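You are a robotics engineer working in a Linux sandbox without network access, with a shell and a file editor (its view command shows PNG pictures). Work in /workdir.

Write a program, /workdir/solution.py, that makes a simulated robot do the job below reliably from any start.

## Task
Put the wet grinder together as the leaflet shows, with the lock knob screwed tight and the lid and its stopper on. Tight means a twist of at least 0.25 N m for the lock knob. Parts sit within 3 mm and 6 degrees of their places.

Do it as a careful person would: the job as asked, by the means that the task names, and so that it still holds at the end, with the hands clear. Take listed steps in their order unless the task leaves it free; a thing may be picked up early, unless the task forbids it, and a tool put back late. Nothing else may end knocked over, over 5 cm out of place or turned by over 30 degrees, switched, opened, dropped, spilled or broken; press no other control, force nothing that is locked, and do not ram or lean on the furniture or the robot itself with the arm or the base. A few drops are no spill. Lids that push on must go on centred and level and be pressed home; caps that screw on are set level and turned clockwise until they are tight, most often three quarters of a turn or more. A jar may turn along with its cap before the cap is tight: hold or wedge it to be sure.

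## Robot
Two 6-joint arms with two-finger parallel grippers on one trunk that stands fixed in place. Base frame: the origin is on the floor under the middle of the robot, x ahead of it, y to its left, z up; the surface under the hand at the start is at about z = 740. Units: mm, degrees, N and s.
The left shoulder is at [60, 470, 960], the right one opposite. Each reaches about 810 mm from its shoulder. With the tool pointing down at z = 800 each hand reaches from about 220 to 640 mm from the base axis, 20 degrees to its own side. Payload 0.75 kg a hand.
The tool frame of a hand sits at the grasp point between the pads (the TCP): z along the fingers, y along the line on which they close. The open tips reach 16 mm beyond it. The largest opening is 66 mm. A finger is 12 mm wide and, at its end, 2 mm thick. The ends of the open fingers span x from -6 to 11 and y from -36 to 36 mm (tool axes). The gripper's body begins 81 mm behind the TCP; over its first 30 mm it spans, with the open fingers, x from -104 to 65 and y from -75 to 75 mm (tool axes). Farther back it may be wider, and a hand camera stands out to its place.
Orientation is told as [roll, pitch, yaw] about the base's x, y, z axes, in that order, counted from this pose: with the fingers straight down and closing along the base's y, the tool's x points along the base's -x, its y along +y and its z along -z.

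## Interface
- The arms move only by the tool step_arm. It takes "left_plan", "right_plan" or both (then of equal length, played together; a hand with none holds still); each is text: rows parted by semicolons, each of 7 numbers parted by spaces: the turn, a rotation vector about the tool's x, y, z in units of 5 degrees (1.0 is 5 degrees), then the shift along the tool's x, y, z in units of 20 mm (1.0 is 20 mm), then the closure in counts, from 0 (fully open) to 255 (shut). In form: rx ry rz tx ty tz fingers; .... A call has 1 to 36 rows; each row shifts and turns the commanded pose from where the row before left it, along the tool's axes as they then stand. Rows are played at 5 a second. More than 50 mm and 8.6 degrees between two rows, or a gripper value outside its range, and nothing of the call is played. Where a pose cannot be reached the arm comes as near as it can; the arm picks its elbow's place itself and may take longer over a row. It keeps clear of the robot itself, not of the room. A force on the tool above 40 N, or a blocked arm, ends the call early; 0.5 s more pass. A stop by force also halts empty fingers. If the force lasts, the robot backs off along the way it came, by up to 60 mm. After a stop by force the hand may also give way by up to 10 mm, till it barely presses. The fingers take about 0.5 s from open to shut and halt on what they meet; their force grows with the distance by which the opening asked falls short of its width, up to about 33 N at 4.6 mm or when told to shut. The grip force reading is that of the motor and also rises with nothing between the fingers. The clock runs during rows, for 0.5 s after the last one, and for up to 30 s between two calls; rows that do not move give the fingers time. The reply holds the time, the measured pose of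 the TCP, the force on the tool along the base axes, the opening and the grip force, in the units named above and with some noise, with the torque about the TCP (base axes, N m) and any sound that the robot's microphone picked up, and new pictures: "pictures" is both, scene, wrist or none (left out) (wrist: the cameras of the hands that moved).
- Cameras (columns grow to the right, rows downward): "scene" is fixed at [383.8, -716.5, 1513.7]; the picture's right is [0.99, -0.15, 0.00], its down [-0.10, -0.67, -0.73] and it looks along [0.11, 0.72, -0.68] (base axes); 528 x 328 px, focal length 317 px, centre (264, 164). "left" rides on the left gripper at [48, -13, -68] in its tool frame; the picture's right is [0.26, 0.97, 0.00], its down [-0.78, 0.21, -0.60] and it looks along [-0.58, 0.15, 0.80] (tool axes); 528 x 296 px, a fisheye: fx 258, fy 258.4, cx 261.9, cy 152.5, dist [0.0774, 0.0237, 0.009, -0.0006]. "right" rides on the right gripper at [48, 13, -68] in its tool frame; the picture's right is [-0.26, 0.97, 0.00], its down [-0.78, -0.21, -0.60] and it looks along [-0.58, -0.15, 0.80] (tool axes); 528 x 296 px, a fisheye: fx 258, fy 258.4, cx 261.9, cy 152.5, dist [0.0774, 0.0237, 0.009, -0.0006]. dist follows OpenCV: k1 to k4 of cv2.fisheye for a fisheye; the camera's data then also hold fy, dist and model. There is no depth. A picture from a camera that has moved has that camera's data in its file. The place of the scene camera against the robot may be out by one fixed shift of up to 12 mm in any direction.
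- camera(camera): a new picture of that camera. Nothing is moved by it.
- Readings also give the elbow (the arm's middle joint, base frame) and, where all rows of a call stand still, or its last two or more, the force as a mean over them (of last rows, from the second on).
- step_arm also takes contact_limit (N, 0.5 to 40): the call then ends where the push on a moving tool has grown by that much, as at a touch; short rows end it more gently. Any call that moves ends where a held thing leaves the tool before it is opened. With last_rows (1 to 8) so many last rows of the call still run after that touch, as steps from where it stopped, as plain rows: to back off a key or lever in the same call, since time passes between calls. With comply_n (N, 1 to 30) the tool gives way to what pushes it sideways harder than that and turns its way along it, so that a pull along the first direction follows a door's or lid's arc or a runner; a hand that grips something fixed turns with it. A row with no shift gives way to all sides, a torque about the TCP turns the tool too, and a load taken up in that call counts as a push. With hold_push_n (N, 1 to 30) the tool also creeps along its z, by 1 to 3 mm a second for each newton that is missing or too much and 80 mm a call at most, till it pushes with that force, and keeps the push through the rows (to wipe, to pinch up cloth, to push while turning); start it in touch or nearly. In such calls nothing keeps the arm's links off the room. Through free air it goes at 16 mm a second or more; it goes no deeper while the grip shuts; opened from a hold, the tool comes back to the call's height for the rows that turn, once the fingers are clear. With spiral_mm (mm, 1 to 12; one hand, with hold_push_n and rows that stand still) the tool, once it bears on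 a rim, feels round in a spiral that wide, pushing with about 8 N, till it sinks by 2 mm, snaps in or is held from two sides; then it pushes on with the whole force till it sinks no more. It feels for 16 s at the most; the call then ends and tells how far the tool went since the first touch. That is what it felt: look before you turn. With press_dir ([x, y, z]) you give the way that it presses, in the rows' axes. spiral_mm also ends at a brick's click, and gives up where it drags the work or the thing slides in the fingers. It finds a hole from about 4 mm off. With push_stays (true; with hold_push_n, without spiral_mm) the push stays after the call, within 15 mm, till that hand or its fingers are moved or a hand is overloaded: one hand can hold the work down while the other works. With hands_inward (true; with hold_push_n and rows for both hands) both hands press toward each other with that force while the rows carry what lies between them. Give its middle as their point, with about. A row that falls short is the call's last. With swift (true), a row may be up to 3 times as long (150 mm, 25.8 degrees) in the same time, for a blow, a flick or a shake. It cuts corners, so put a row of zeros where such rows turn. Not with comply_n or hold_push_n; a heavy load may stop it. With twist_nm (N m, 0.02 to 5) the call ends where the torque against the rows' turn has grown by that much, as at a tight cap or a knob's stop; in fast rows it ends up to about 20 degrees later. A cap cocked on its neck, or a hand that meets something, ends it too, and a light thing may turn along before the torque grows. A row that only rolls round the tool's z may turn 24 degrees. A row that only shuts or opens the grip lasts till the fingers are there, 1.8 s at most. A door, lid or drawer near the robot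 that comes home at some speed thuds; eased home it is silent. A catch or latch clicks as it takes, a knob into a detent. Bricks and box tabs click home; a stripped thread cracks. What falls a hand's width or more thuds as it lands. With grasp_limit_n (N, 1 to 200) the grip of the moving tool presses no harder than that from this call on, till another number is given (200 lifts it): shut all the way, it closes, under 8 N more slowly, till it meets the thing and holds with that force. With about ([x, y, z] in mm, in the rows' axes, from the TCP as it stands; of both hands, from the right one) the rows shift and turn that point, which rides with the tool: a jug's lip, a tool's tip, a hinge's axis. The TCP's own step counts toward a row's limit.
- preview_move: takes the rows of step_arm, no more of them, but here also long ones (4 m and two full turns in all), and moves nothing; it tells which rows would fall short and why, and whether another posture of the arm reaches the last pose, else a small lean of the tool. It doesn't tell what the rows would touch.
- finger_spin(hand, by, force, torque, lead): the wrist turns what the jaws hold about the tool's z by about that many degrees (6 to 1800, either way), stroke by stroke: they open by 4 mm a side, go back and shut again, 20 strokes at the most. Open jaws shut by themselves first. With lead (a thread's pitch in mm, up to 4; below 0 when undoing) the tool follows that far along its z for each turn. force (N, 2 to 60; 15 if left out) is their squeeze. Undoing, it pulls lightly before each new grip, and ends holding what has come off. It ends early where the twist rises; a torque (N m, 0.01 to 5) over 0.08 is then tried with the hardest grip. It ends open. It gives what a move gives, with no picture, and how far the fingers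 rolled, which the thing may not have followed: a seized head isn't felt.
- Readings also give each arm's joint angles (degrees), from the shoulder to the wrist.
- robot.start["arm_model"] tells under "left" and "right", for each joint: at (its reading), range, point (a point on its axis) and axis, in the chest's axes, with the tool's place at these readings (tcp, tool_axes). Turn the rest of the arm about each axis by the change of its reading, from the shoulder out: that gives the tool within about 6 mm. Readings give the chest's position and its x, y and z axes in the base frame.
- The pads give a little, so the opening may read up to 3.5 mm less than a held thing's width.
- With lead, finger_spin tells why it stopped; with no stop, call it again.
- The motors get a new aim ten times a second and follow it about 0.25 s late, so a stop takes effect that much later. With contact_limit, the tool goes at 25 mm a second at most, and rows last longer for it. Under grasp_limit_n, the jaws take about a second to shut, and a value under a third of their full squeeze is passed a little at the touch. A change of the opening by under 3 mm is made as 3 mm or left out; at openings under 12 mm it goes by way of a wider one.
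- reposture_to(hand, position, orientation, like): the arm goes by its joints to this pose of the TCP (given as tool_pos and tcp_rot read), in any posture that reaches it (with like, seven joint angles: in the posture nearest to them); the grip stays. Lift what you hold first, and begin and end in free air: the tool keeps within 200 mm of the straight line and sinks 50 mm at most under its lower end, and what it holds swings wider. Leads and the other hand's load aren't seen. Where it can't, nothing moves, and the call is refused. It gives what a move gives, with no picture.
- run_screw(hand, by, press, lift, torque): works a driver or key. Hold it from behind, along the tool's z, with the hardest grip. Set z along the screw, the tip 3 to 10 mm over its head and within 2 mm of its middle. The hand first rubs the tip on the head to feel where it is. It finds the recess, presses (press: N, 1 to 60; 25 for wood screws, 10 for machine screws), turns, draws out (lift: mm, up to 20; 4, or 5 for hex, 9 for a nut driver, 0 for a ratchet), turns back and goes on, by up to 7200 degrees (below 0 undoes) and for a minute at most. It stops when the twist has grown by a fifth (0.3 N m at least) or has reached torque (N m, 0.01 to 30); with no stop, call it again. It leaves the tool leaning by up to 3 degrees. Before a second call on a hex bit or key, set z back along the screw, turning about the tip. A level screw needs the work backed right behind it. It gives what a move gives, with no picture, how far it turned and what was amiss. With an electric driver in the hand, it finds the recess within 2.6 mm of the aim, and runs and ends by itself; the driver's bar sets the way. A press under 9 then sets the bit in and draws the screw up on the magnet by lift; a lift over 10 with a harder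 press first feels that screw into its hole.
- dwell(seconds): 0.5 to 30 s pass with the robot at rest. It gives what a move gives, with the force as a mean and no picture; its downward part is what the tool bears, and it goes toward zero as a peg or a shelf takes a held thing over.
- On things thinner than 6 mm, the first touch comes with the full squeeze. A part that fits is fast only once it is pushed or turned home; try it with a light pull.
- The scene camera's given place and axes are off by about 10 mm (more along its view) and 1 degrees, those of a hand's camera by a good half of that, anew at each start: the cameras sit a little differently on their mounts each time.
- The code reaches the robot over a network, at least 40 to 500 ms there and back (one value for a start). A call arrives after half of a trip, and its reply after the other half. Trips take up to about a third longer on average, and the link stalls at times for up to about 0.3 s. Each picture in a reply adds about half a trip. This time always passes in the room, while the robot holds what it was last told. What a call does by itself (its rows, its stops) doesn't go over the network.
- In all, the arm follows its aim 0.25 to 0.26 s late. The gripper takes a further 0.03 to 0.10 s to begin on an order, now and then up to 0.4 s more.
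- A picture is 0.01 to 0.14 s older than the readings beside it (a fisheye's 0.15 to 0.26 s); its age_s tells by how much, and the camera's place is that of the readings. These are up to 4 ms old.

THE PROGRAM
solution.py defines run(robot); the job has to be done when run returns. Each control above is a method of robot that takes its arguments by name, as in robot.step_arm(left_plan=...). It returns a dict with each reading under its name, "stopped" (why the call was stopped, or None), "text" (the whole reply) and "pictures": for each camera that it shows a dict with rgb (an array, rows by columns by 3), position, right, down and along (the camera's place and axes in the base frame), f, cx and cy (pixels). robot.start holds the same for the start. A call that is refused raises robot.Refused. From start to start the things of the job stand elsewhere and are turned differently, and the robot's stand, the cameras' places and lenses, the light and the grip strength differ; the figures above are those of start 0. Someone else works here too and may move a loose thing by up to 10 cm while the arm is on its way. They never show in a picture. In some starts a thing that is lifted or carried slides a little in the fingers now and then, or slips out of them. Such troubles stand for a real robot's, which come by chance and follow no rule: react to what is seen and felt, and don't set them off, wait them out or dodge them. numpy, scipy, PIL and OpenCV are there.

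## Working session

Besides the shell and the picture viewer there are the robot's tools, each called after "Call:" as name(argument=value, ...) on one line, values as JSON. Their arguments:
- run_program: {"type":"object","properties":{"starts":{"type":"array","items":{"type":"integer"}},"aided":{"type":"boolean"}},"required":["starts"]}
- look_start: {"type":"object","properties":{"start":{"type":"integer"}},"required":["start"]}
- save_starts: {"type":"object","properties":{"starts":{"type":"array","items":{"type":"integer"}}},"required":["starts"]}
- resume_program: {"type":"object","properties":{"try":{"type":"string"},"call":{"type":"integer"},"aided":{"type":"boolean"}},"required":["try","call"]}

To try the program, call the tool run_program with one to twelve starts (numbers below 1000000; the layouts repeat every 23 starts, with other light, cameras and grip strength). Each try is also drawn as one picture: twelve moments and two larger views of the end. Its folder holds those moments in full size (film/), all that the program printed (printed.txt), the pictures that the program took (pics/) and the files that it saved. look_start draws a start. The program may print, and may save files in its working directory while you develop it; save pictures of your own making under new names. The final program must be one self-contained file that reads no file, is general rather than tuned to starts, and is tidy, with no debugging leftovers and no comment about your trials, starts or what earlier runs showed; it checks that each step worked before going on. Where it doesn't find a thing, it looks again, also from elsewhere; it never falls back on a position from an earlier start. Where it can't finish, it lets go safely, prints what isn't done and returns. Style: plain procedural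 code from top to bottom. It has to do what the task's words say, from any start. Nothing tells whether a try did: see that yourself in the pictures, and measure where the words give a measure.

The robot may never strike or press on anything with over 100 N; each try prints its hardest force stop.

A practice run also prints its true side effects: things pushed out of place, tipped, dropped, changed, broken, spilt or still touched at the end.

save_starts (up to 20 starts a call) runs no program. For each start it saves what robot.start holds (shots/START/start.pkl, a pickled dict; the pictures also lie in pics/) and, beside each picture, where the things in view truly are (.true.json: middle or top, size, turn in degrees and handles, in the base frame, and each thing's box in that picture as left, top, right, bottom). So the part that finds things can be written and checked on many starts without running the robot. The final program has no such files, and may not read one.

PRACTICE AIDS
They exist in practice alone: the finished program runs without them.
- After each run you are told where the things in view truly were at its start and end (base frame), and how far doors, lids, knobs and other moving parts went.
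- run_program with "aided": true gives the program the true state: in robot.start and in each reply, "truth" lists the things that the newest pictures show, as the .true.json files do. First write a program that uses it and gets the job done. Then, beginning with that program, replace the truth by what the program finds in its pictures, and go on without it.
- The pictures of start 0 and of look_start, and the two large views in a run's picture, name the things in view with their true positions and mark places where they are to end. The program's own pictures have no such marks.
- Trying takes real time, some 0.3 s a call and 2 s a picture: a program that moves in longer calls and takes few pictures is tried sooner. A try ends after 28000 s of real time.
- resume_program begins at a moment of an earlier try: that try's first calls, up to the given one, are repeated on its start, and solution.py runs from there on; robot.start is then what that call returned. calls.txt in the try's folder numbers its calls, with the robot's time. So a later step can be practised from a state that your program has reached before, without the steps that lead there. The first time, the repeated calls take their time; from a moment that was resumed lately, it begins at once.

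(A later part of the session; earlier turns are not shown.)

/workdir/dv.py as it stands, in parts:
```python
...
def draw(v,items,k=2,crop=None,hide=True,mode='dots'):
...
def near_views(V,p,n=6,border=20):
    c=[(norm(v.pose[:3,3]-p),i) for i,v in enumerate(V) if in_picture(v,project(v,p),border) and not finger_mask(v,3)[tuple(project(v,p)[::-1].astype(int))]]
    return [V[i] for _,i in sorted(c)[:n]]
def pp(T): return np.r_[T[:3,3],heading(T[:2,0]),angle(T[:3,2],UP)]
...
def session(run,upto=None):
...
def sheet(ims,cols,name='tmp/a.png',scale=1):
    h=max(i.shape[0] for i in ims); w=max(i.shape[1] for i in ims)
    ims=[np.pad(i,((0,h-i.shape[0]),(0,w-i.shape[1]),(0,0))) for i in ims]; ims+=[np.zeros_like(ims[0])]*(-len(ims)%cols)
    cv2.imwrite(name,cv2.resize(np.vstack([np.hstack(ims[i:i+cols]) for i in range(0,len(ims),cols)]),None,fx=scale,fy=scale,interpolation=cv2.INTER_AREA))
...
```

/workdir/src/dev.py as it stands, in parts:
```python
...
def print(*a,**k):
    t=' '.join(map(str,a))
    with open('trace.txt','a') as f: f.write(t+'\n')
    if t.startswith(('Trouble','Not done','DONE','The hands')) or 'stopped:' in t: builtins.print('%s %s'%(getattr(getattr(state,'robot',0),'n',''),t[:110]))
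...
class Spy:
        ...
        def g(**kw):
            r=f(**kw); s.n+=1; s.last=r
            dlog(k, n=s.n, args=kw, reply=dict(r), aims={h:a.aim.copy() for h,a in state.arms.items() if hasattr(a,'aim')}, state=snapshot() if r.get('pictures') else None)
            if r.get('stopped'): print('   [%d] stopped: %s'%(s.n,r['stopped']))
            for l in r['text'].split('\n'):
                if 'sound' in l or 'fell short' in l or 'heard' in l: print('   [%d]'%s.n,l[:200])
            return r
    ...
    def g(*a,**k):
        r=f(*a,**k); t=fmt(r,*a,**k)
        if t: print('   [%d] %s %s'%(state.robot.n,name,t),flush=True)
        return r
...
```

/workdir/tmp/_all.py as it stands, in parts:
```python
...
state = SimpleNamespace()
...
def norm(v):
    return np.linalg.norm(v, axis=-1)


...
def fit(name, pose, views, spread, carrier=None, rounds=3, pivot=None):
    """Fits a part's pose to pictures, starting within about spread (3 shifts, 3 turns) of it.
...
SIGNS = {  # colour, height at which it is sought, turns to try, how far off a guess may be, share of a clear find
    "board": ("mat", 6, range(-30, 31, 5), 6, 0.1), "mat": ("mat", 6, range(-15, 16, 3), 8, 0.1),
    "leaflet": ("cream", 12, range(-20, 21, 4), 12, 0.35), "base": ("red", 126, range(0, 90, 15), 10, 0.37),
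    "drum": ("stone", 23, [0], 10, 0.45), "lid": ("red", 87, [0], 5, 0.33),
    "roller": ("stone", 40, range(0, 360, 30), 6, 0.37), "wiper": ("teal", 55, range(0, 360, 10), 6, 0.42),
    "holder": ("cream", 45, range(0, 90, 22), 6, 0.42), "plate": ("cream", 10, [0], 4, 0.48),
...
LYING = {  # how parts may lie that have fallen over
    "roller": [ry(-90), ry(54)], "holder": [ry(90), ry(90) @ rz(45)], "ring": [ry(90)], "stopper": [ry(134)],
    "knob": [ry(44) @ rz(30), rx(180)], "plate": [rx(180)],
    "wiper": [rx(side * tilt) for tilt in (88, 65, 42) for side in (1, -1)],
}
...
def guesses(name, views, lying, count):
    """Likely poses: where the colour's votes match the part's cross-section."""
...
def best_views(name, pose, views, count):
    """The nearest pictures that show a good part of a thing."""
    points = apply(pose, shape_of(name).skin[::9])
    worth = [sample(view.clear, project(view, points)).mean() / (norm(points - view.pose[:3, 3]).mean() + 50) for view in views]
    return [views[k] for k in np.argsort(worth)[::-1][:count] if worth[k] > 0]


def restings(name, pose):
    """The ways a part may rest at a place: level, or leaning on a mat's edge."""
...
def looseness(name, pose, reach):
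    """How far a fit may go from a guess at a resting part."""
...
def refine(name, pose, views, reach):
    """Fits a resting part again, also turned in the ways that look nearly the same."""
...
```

```bash
cd /workdir && cat /tmp/t_find.py; cat /tmp/ed.py; nproc; cat runs/042_start206/printed.txt | head -50; head -c 5000 runs/042_start206/trace.txt
```

```text
exec(open('/workdir/dv.py').read())
TN={'base':'grinder base','drum':'grinder drum','holder':'roller holder','roller':'stone roller','wiper':'batter wiper','plate':'pressure plate','ring':'buffer ring','lid':'grinder lid','stopper':'lid stopper','knob':'lock knob'}
for s in map(int,sys.argv[1:]):
    if glob.glob('runs/012_start%d'%s): V=session('012_start%d'%s)[1][:26]; balance_colours(V); state.poses={}
    else: V=sviews(s)
    T=truth(s); t0=time.time(); o=[]; state.table_edge=table_edge(V)
    for n in THINGS:
        P,q=search(n,V); note(n,turn_to_vents(P,V) if n=='base' else P)
        c=apply(P,shape_of(n).middle); e=''
        tt=T.get(TN.get(kind_of(n)))
        if tt:
            t=min(tt,key=lambda t:norm(np.array(t['centre'])[:2]-c[:2])); d=norm((c-t['centre'])[:2])
            dy=wrap(heading(P[:2,0])-t['yaw']+(180 if kind_of(n)=='roller' else 0),{'base':90,'holder':180,'roller':360,'wiper':360,'knob':60,'board':90}.get(kind_of(n),1))
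            dt=angle(P[:3,2],UP)-t['tilt']*(kind_of(n)!='roller')
            e='%.0f/%.0f/%.0f!'%(d,dy,dt) if d>14 or abs(dy)>3 or abs(dt)>3 else ''
        if e or q<SIGNS[kind_of(n)][4] or n=='base': o.append('%s %.2f %s'%(n[:3],q,e))
    print(s,'%.0fs'%(time.time()-t0),state.table_edge,'|'.join(o),flush=True)
    pickle.dump((state.poses,state.table_edge),open(f'tmp/poses_{s}.pkl','wb'))
def sub(f,a,b):
    f='/workdir/src/'+f; s=open(f).read(); assert s.count(a)==1,(f,s.count(a),a); open(f,'w').write(s.replace(a,b))
def redef(f,name,new):
    import re
    f='/workdir/src/'+f; s=open(f).read(); m=re.search(r'^def %s\(.*?(?=^\S|\Z)'%name,s,re.S|re.M) 
    i=s.index('\ndef %s('%name)+1; m=re.search(r'\n\n\n(?=\S)|\n*\Z',s[i:]); open(f,'w').write(s[:i]+new.strip('\n')+s[i+m.start():])
2
865 Trouble: no way to fetch the plate.
881 Trouble: no way to fetch the plate.
895 Trouble: no way to fetch the plate.
909 Trouble: no way to fetch the plate.
923 Trouble: no way to fetch the plate.
923 Not done: plate, ring, knob, lid, stopper.
   [41] search knob [ 714.7 -363.9  741.2   15.8    0. ] 0.33
   [103] search knob [345.6 483.7 755.4  17.5  49.9] 0.21
   [113] search knob [ 433.  -198.2  752.3  134.5   38.1] 0.15
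   [178] search knob [ 715.4 -364.   740.3   13.5    0. ] 0.40
   [243] search ring [ 640.1 -107.3  741.     0.     0. ] 0.47
== stock: call 243 t 666 cpu 277 wall 1322
   [255] fit base in locate_base by llrr: 0.61 d [ 0.4 -0.  -0.4  0.1  0.1  0.5]
   [255] fit base in locate_base by llrr: 0.61 d [-0. -0. -0.  0.  0. -0.]
   [255] fit post in locate_base by llrr: 0.55 d [-0.4  0.4  0.1  0.  -0.  -0. ]
   [255] plan_drag [-84.26  31.63  -0.  ] from [505.2  88.7 740.5  87.5   0. ]
   [261] fit post in draw_base by l: 0.74 d [ 0.9 -0.5 -0.2 -0.1  0.1  0. ]
   [264] close_on left post opening 14.6
   [279] draw_base [423.5 119.4 740.4  87.5   0.1]
   [291] fit base in locate_base by llrr: 0.11 d [-8.7  2.7  0.1 -0.   0.  -5.7]
   [291] search base [407.4  57.6 740.3  -3.2   0.1] 0.56
   [303] fit base in locate_base by llrr: 0.65 d [-0.   0.7 -0.  -0.   0.  -0.7]
   [303] fit base in locate_base by llrr: 0.66 d [-0.  0.  0.  0.  0. -0.]
   [303] fit post in locate_base by llrr: 0.53 d [-0.2  0.5  0.1 -0.   0.   0. ]
   [303] plan_drag [-30.95  36.69  -0.  ] from [407.1  58.6 740.4  86.1   0. ]
   [309] fit post in draw_base by l: 0.70 d [ 1.  -0.4 -0.2 -0.   0.  -0. ]
   [312] close_on left post opening 14.6
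   [322] draw_base [374.6  91.4 740.2  86.1   0. ]
   [334] fit base in locate_base by llrr: 0.64 d [ 2.7 -4.6  0.1  0.1 -0.  -6.3]
   [334] fit base in locate_base by llrr: 0.64 d [ 0.  0.  0.  0. -0.  0.]
   [334] fit post in locate_base by llrr: 0.51 d [-0.4  0.7  0.  -0.   0.   0. ]
   [334] plan_drag [ 0. -0.  0.] from [377.   87.6 740.3  79.8   0.1]
== base: call 334 t 829 cpu 282 wall 1569
   [334] plan_drag [ 0. -0.  0.] from [377.   87.6 740.3  79.8   0.1]
   [340] fit drum in confirm by l: 0.63 d [ 0.4  0.2 -0.1  0.3  0.2 -0. ]
   [342] fit drum in confirm by l: 0.56 d [-0.5  1.6 -0.3 -0.2 -0.1  0. ]
   [350] close_on left drum opening 25.7
   [352] fit drum in fitted by l: 0.30 d [ 5.3 -0.7  9.1  1.8  3.  -0.8]
== drum held: call 352 t 857 cpu 283 wall 1619
   [364] fit drum in fitted by l: 0.52 d [ 0.5  0.6  5.8 -1.6 -2.6  0.5]
   [364] fit drum in fitted by rrl: 0.44 d [-1.4  0.2 -0.2 -0.1  0.6  0.1]
   [364] fit drum in fitted by rrl: 0.44 d [-0.9  0.8  5.7 -1.6 -2.   0.8]
   [364] fit drum in misplacement by r: 0.44 d [-1.  -1.4  0.5  0.  -0.   0. ]
   [364] fit post in misplacement by r: 0.36 d [-0.8 -0.2  0.7  0.  -0.   0. ]
   [364] fit drum in misplacement by r: 0.47 d [ 1.4 -0.5  0.3 -0.  -0.  -0. ]
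   [364] fit post in misplacement by r: 0.54 d [ 0.2  0.6  0.5 -0.   0.  -0. ]
   [364] fit drum in misplacement by l: 0.50 d [ 0.4 -0.4 -0.2 -0.   0.  -0. ]
   [364] fit post in misplacement by l: 0.00 d [0. 0. 0. 0. 0. 0.]
   [364] misplacement [ 0.26 -1.89 -0.27]
== drum lined up: call 364 t 880 cpu 286 wall 1676
   [364] descend short 0.0 push -3.2
   [379] descend short 0.0 push -4.5
   [388] descend short 0.0 push 0.3
   [396] descend short 0.0 push -0.8
   [425] descend short 6.2 push 5.2
   [430] fit drum in check_seat by l: 0.64 d [ 0.1  1.  -4.2 -0.3 -0.2 -0.1]
== drum on: call 430 t 943 cpu 287 wall 1816
   [430] plan_drag [ 0. -0.  0.] from [377.   87.6 740.3  79.8   0.1]
   [436] fit holder in confirm by r: 0.34 d [-0.7 -0.2  0.3  0.1 -0.1  0.5]
   [438] fit holder in confirm by r: 0.41 d [ 0.   0.3 -0.4  0.2 -0.2  0.2]
   [445] close_on right holder opening 27.1
   [447] fit holder in fitted by r: 0.51 d [ 0.1 -0.3 -0.1 -0.1  0.   0.2]
== holder fetch 447: call 447 t 972 cpu 290 wall 1858
   [450] fit holder in fitted by r: 0.47 d [ 0.3  0.1 -0.1  0.1  0.4 -0. ]
== holder fetch 459: call 459 t 988 cpu 291 wall 1887
   [459] plan_drag [ 0. -0.  0.] from [377.   87.6 740.3  79.8   0.1]
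   [465] fit holder in confirm by l: 0.55 d [ 1.4  0.9  0.6 -0.1 -0.1 -0. ]
   [467] fit holder in confirm by l: 0.51 d [-0.1  0.   0.1 -0.1 -0.1 -0. ]
   [472] close_on left holder opening 27.4
   [474] fit holder in fitted by l: 0.61 d [-0.2 -0.2 -0.   0.5  0.2  0.7]
== holder held: call 474 t 1012 cpu 292 wall 1922
   [489] fit holder in fitted by l: 0.44 d [ 0.3  0.  -0.2 -0.   0.2 -0.3]
   [489] fit holder in fitted by rrl: 0.33 d [-0.1 -0.3 -0.3  0.2 -0.1  0.7]
   [489] fit holder in fitted by rrl: 0.33 d [ 0.2 -0.3 -0.5  0.2  0.2  0.5]
   [489] fit holder in misplacement by r: 0.33 d [ 0.8 -3.9 -1.7 -0.  -0.   0. ]
   [489] fit post in misplacement by r: 0.39 d [-0.2  0.4  1.  -0.   0.  -0. ]
   [489] fit holder in misplacement by r: 0.45 d [-1.5 -1.1  0.5 -0.   0.  -0. ]
   [489] fit post in misplacement by r: 0.51 d [-0.4  0.5 -0.1 -0.  -0.   0. ]
   [489] fit holder in misplacement by l: 0.42 d [ 0.1  0.1 -0.2  0.   0.   0. ]
   [489] fit post in misplacement by l: 0.40 d [ 1.3  0.1 -0.  -0.   0.  -0. ]
   [489] misplacement [ 0.05 -0.86 -1.42]
== holder lined up: call 489 t 1042 cpu 297 wall 1980
   [499] de
```

```bash
cd /workdir && cp -r src /tmp/src_042 && cat > /tmp/a.py <<'E'
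exec(open('/workdir/dv.py').read())
L,V=session('042_start206','stock')
print(len(V)); 
for n,p in state.poses.items(): print(n,pp(p))
S=V[:26]
P=state.poses.pop('plate')
name='plate'
for lying in [np.eye(4)]+LYING['plate']:
    for place in guesses(name,S,lying,3):
        near=best_views(name,place[0],S,5)
        for guess in place:
            for pose in restings(name,guess):
                p,s=fit(name,pose,near,looseness(name,pose,4),rounds=2)
                p2,s2=refine(name,p,best_views(name,p,S,9),2)
                print(pp(pose),pp(p),round(s,2),pp(p2),round(s2,2))
ims=[draw(v,[('plate',P)],k=4,crop=300) for v in near_views(S,P[:3,3],8)]
sheet(ims,4)
E
OMP_NUM_THREADS=1 python3 /tmp/a.py; grep -n "plate" src/25_shapes.py
```

```text
178
board [ 491.58 -258.73  739.46    0.07    0.43]
racks [ 491.58 -258.73  739.46    0.07    0.43]
mat [510.1  378.9  740.34  -0.6    0.26]
leaflet [809.06 162.56 742.63   1.75   0.5 ]
leaflet 2 [815.18 -37.35 742.93   1.75   0.5 ]
leaflet 3 [802.94 362.46 742.34   1.75   0.5 ]
base [505.29  88.09 740.83  87.03   0.2 ]
post [505.29  88.09 740.83  87.03   0.2 ]
drum [389.79 379.41 748.93   0.     0.29]
lid [630.69 377.65 749.52  -0.     0.39]
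roller 1 [ 418.89 -249.38  782.92   90.13    0.46]
roller 2 [ 418.71 -144.59  782.89   90.56    0.04]
wiper 1 [ 390.99 -328.36  747.98  -89.73    0.05]
wiper 2 [ 451.08 -328.04  748.39  -89.61    0.25]
holder [ 575.31 -138.93  750.02   89.52    0.22]
plate [ 691.29 -185.27  747.75   39.82  176.87]
stopper [ 512.86 -315.03  748.35    0.      0.1 ]
knob [ 715.36 -363.98  740.34   13.47    0.02]
ring [ 640.05 -107.27  740.96    0.      0.01]
[ 688. -188.  740.    0.    0.] [ 694.14 -183.82  740.72   -0.      0.19] 0.38 [ 693.32 -184.73  741.97   -0.      0.63] 0.43
[ 456. -240.  748.    0.    0.] [ 453.91 -241.39  748.03   -0.      0.01] 0.18 [ 453.03 -241.86  748.01   -0.      0.05] 0.15
[ 264. -492.  740.    0.    0.] [ 264.29 -490.71  739.96    0.      0.  ] 0.04 [ 264.69 -489.87  739.88    0.      0.  ] 0.04
[ 684. -188.  756.    0.  180.] [ 689.53 -186.11  749.36   -0.26  177.41] 0.55 [ 691.39 -185.23  747.66   -0.34  176.97] 0.59
[ 684. -188.  756.   20.  180.] [ 689.52 -186.14  749.36   19.89  177.43] 0.55 [ 691.38 -185.27  747.68   19.86  176.88] 0.59
[ 684. -188.  756.   40.  180.] [ 689.56 -186.11  749.32   39.94  177.44] 0.55 [ 691.39 -185.24  747.67   39.88  176.89] 0.59
[ 684. -188.  756.   60.  180.] [ 689.56 -186.11  749.34   59.76  177.41] 0.55 [ 691.39 -185.22  747.66   59.7   176.98] 0.59
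[ 452. -240.  764.    0.  180.] [ 447.77 -243.24  762.46   -0.07  176.21] 0.18 [ 446.2  -243.25  761.9    -0.07  174.16] 0.18
[ 452. -240.  764.   20.  180.] [ 447.75 -243.16  762.62   19.93  176.16] 0.18 [ 446.4  -243.27  762.18   19.9   174.71] 0.17
[ 452. -240.  764.   40.  180.] [ 447.76 -243.27  762.55   39.85  176.36] 0.19 [ 446.23 -243.35  762.02   39.87  174.49] 0.18
[ 452. -240.  764.   60.  180.] [ 447.77 -243.24  762.46   60.04  176.21] 0.18 [ 446.2  -243.25  761.9    60.17  174.16] 0.18
[ 264. -492.  756.    0.  180.] [ 263.69 -492.04  756.1     0.02  178.75] 0.04 [ 263.88 -492.07  756.11    0.03  178.54] 0.04
[ 264. -492.  756.   20.  180.] [ 263.85 -492.04  756.     20.    179.06] 0.04 [ 264.03 -492.06  755.99   20.02  178.84] 0.04
[ 264. -492.  756.   40.  180.] [ 264.12 -492.2   756.03   40.    179.52] 0.04 [ 264.25 -492.33  756.07   39.97  179.36] 0.04
[ 264. -492.  756.   60.  180.] [ 263.69 -492.1   756.11   60.02  178.79] 0.04 [ 264.04 -492.22  756.11   60.02  178.8 ] 0.04
160:        "plate": make_shape([turned("cream", (4.3, 0), (30.8, 0), (30.8, 4), (14, 5.5), (14, 16), (4.3, 16))], 3),
```

View /workdir/tmp/a.png

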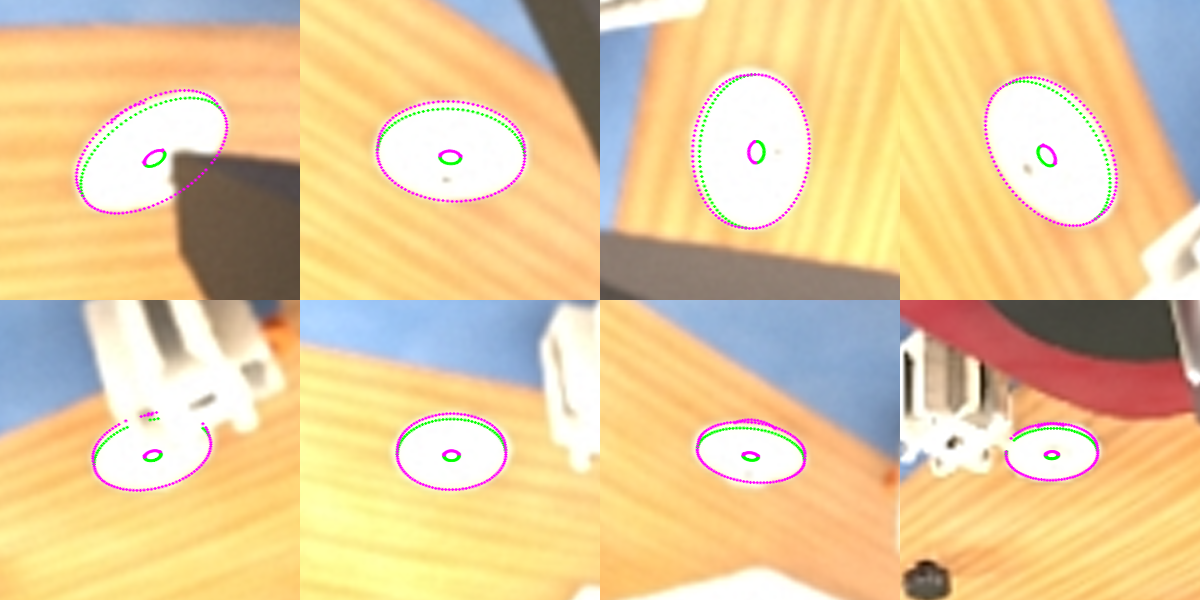

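```bash
cd /workdir && cat src/55_travel.py && ls runs | tr '\n' ' '
```

```text
# ---------------------------------------------------------------- travelling and looking

MARGIN = 25.0
LEVERS = np.array([10.0, 11.0, 8.0, 4.0, 4.0, 2.0])


def room(hand, q, things):
    """How far the arm is from the things, the trunk and the bounds of its work space."""
    moving = carried(hand, q)
    x, y, z = np.array([apply(moving[1][1], (0, 0, depth)) for depth in (0, -HAND_LENGTH)]).T
    return min(gap(moving, things), x.min() - NEAREST + MARGIN, 780 - np.abs(y).max(), 1500 - z.max())


def righted(hand, q, allowed):
    """Joint angles changed so that a heavy part, which would swing in the fingers, leans no more than allowed."""
    if not state.arms[hand].load:
        return q
    tool = true_tool(hand, q)
    axis = tool[:3, :3] @ state.arms[hand].up
    return joints_for(hand, nudge(tool, tool[:3, 3], np.r_[0, 0, 0, unit(np.cross(axis, UP)) * max(0, angle(axis, UP) - allowed)]))


def way_between(hand, a, b):
    """Joint angles along the straight way from a to b."""
    allowed = max(angle(true_tool(hand, q)[:3, :3] @ state.arms[hand].up, UP) for q in (a, b)) + 2
    return np.array([righted(hand, q, allowed) for q in np.linspace(a, b, int(norm((b - a) * LEVERS) / 20) + 2)])


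def passable(hand, a, b, things, ends, widening):
    """Whether the way between two sets of joint angles keeps its margin, which may shrink toward tight ends."""
    way = way_between(hand, a, b)
    if slack(way).min() < min(0, slack(a), slack(b)) - 0.1 or np.abs(np.diff(way, axis=0)).max() > 15:
        return False
    if not all(can_lift(hand, q) for q in way[np.maximum.accumulate(way[:, 1]) - way[:, 1] > 1.5] if state.arms[hand].load):
        return False
    for k in np.argsort(np.arange(len(way)) * 0.618 % 1)[::-1]:
        needed = min([MARGIN] + [free - 1.5 + widening * norm((way[k] - end) * LEVERS) for end, free in ends])
        if room(hand, way[k], things) < needed:
            return False
    return True


def route(hand, goal, widening, count):
    """Corners of a free way to these joint angles, or None; count places are tried as corners."""
    start, things = state.arms[hand].q, obstacles(hand)
    ends = [(start, max(room(hand, start, things), -3)), (goal, room(hand, goal, things))]
    if ends[1][1] < 1:
        return None
    if passable(hand, start, goal, things, ends, widening):
        return [start, goal]
    nodes = []
    for q in (start, goal):
        tool = true_tool(hand, q)
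        nodes += [joints_for(hand, pose) for z in (30, 70, 130, 200) for pose in (raised(tool, z), tool @ shift(z=-z))]
        nodes += [q - (0, up, out, 0, 0, 0) for up, out in ((8, 0), (20, 0), (35, 0), (20, -15), (40, -30))]
    for share, width in state.random.uniform((-0.2, 0.2), (1.2, 1.3), (count, 2)):
        nodes.append(start + np.clip(share, 0, 1) * (goal - start) + width * state.random.normal((0, -18, 5, 0, 0, 0), (15, 14, 18, 12, 20, 15)))
    nodes = [righted(hand, q, 1) for q in nodes]
    nodes = [start, goal] + [q for q in nodes if slack(q) > 1 and room(hand, q, things) > min(MARGIN, ends[0][1], ends[1][1])]
    lengths, checked = norm((np.array(nodes)[:, None] - nodes) * LEVERS), set()
    lengths += 40 + count * (lengths / 400) ** 2
    while len(checked) < 1.5 * count:
        before = dijkstra(lengths, indices=1, return_predecessors=True)[1]
        if before[0] < 0:
            break
        chain = [0]
        while chain[-1] != 1:
            chain.append(before[chain[-1]])
        for a, b in zip(chain, chain[1:]):
            if (a, b) not in checked:
                checked.add((a, b))
                if not passable(hand, nodes[a], nodes[b], things, ends, widening):
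                    lengths[a, b] = lengths[b, a] = np.inf
                    break
        else:
            return [nodes[k] for k in chain]
    return None


def travel(hand, *poses):
    """Takes the tool to the first of the poses to which there is a free way."""
    arm, goals = state.arms[hand], [joints_for(hand, pose) for pose in poses]
    steady(hand)
    for (widening, count), goal in product(((0.08, 90), (0.01, 90), (0.01, 400)), goals):
        corners = slack(goal) >= 0 and route(hand, goal, widening, count)
        if corners:
            way = np.concatenate([way_between(hand, a, b) for a, b in zip(corners, corners[1:])])
            if follow(hand, timed(hand, way, 0.6 if arm.load else 1))["stopped"] or np.abs(arm.q - goal).max() > 6:
                relax(hand)
                state.tried.append(true_tool(hand, goal))
                raise Trouble("the %s arm was stopped on its way" % hand)
            return
    state.tried += poses
    raise Trouble("no free way for the %s arm" % hand)


def park(hand):
    place = (300, -SENSE[hand] * 400, 1080)
    if norm(tool_pose(hand)[:3, 3] - place) > 20:
        travel(hand, pointing(place, bearing(hand, place), 5))


def pictures(*hands):
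    """New pictures from the cameras of these hands, at rest."""
    reply = play({hand: [state.arms[hand].aim] * 2 for hand in hands}, pictures="wrist")
    return [make_view(hand, reply["pictures"][hand]) for hand in hands]


def viewpoints(hand, points, direction, away, things):
    """The best tool poses from which the camera sees the points, from about so far away and about along a direction."""
    middle, eye, sight = np.mean(points, 0), lens(hand)[:3, 3], unit((-0.42, -0.12 * SENSE[hand], 0.9))
    turns = np.array([pointing(middle, bearing(hand, middle) + azimuth, lean, spin) for azimuth in range(-90, 91, 15)
                      for lean in range(0, 106, 15) for spin in range(-150, 151, 30)])
    scales = np.array([1.0, 1.25, 1.6, 2.1])
    tools = np.concatenate([turns @ frame(-eye - away * scale * sight) for scale in scales])
    costs = 0.5 * strain(hand, tools) + np.repeat(3 * (scales - 1), len(turns))
    costs += (angle(tools[:, :3, :3] @ sight, direction) / 20) ** 2 + norm((joints_for(hand, tools) - state.arms[hand].q) * LEVERS) / 1500
    found = []
    for k in np.argsort(costs)[:1500]:
        if np.isinf(costs[k]) or len(found) > 40 or (len(found) > 3 and costs[k] > min(found)[0]):
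            break
        if room(hand, joints_for(hand, tools[k]), things) > MARGIN:
            found.append((costs[k] + 12 * (1 - unhidden(things, points, apply(tools[k], eye)).mean()), k))
    return [tools[k] for _, k in sorted(found)[:4]]


def line_of_sight(azimuth, dip):
    return (rz(azimuth) @ ry(dip))[:3, 0]


def look(hand, points, direction, away):
    travel(hand, *viewpoints(hand, points, direction, away, obstacles(hand)))
    return pictures(hand)[0]


002_start1 004_start0 005_start0 006_start0 007_start0 007_start23 008_start0 009_start0 009_start1 010_start0 010_start1 010_start14 010_start15 010_start2 010_start21 010_start23 010_start3 010_start4 010_start5 010_start6 010_start8 011_start0 012_start10 012_start11 012_start12 012_start13 012_start16 012_start17 012_start18 012_start19 012_start20 012_start6 012_start7 012_start9 013_start0 013_start16 013_start18 014_start0 015_start0 016_start0 017_start0 018_start0 019_start0 020_start0 021_start0 022_start0 023_start0 024_start0 025_start0 026_start1 026_start2 026_start3 026_start4 027_start28 027_start29 027_start30 027_start31 027_start32 027_start33 028_start32 029_start0 030_start22 030_start34 030_start36 030_start38 030_start39 030_start44 031_start35 031_start37 031_start40 031_start41 031_start42 031_start43 032_start35 033_start35 034_start48 034_start52 034_start54 034_start62 034_start64 034_start67 035_start108 035_start113 035_start92 035_start93 035_start95 035_start96 035_start97 035_start98 036_start108 037_start108 038_start108 039_start101 039_start102 039_start103 039_start105 039_start107 039_start119 039_start121 039_start99 040_start105 041_start105 042_start105 042_start144 042_start200 042_start201 042_start202 042_start203 042_start204 042_start205 042_start206 042_start208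 042_start95 042_start96 
```

```bash
cd /workdir && cat > /tmp/a.py <<'E'
exec(open('/workdir/dv.py').read())
for run in sys.argv[1:]:
    L,V=session(run,'stock'); S=V[:26]
    P=state.poses.pop('ring'); o=[]
    for h in (3,5,7,9,11):
        SIGNS['ring']=('orange',h,[0],4,.45)
        G=guesses('ring',S,np.eye(4),3)
        d=[norm((g[0]-P)[:2,3]) for g in G]
        o.append('%d:%s'%(h,'-' if not d or min(d)>10 else '%d/%.0f'%(np.argmin(d),min(d))))
    print(run,pp(P),' '.join(o),flush=True)
E
ls -d runs/042_* | sed 's#runs/##' | xargs -n6 -P2 env OMP_NUM_THREADS=1 python3 /tmp/a.py
```

```text
042_start105 [503.73 -92.37 747.89   0.     1.05] 3:0/6 5:0/6 7:1/5 9:1/5 11:0/4
042_start204 [ 705.33 -277.47  739.91    0.      0.01] 3:0/3 5:0/3 7:0/2 9:0/2 11:0/6
042_start144 [487.24 -88.06 747.96  -0.     0.96] 3:0/6 5:1/5 7:0/1 9:0/1 11:0/1
042_start205 [ 573.12 -326.89  740.77    0.      0.01] 3:0/2 5:0/2 7:- 9:- 11:-
042_start200 [ 730.6  -366.71  740.17    0.      0.01] 3:0/2 5:0/2 7:0/3 9:0/3 11:0/3
042_start206 [ 640.05 -107.27  740.96    0.      0.01] 3:- 5:- 7:- 9:- 11:-
042_start201 [ 715.9  -229.43  740.17    0.      0.01] 3:0/4 5:0/1 7:0/1 9:0/5 11:0/5
042_start208 [ 757.32 -292.42  740.05   -0.      0.02] 3:0/3 5:0/3 7:0/1 9:0/1 11:0/5
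042_start202 [ 584.85 -273.82  747.67   -0.      0.02] 3:0/4 5:0/4 7:0/4 9:0/4 11:0/4
042_start95 [ 546.52 -117.68  747.99   -0.      0.01] 3:2/6 5:0/6 7:0/6 9:0/6 11:0/2
042_start203 [ 712.61 -275.63  740.01    0.      0.01] 3:0/3 5:0/1 7:0/1 9:0/1 11:0/5
042_start96 [574.73 -93.04 745.93  -0.22  32.04] 3:- 5:2/4 7:2/4 9:0/5 11:0/5
```

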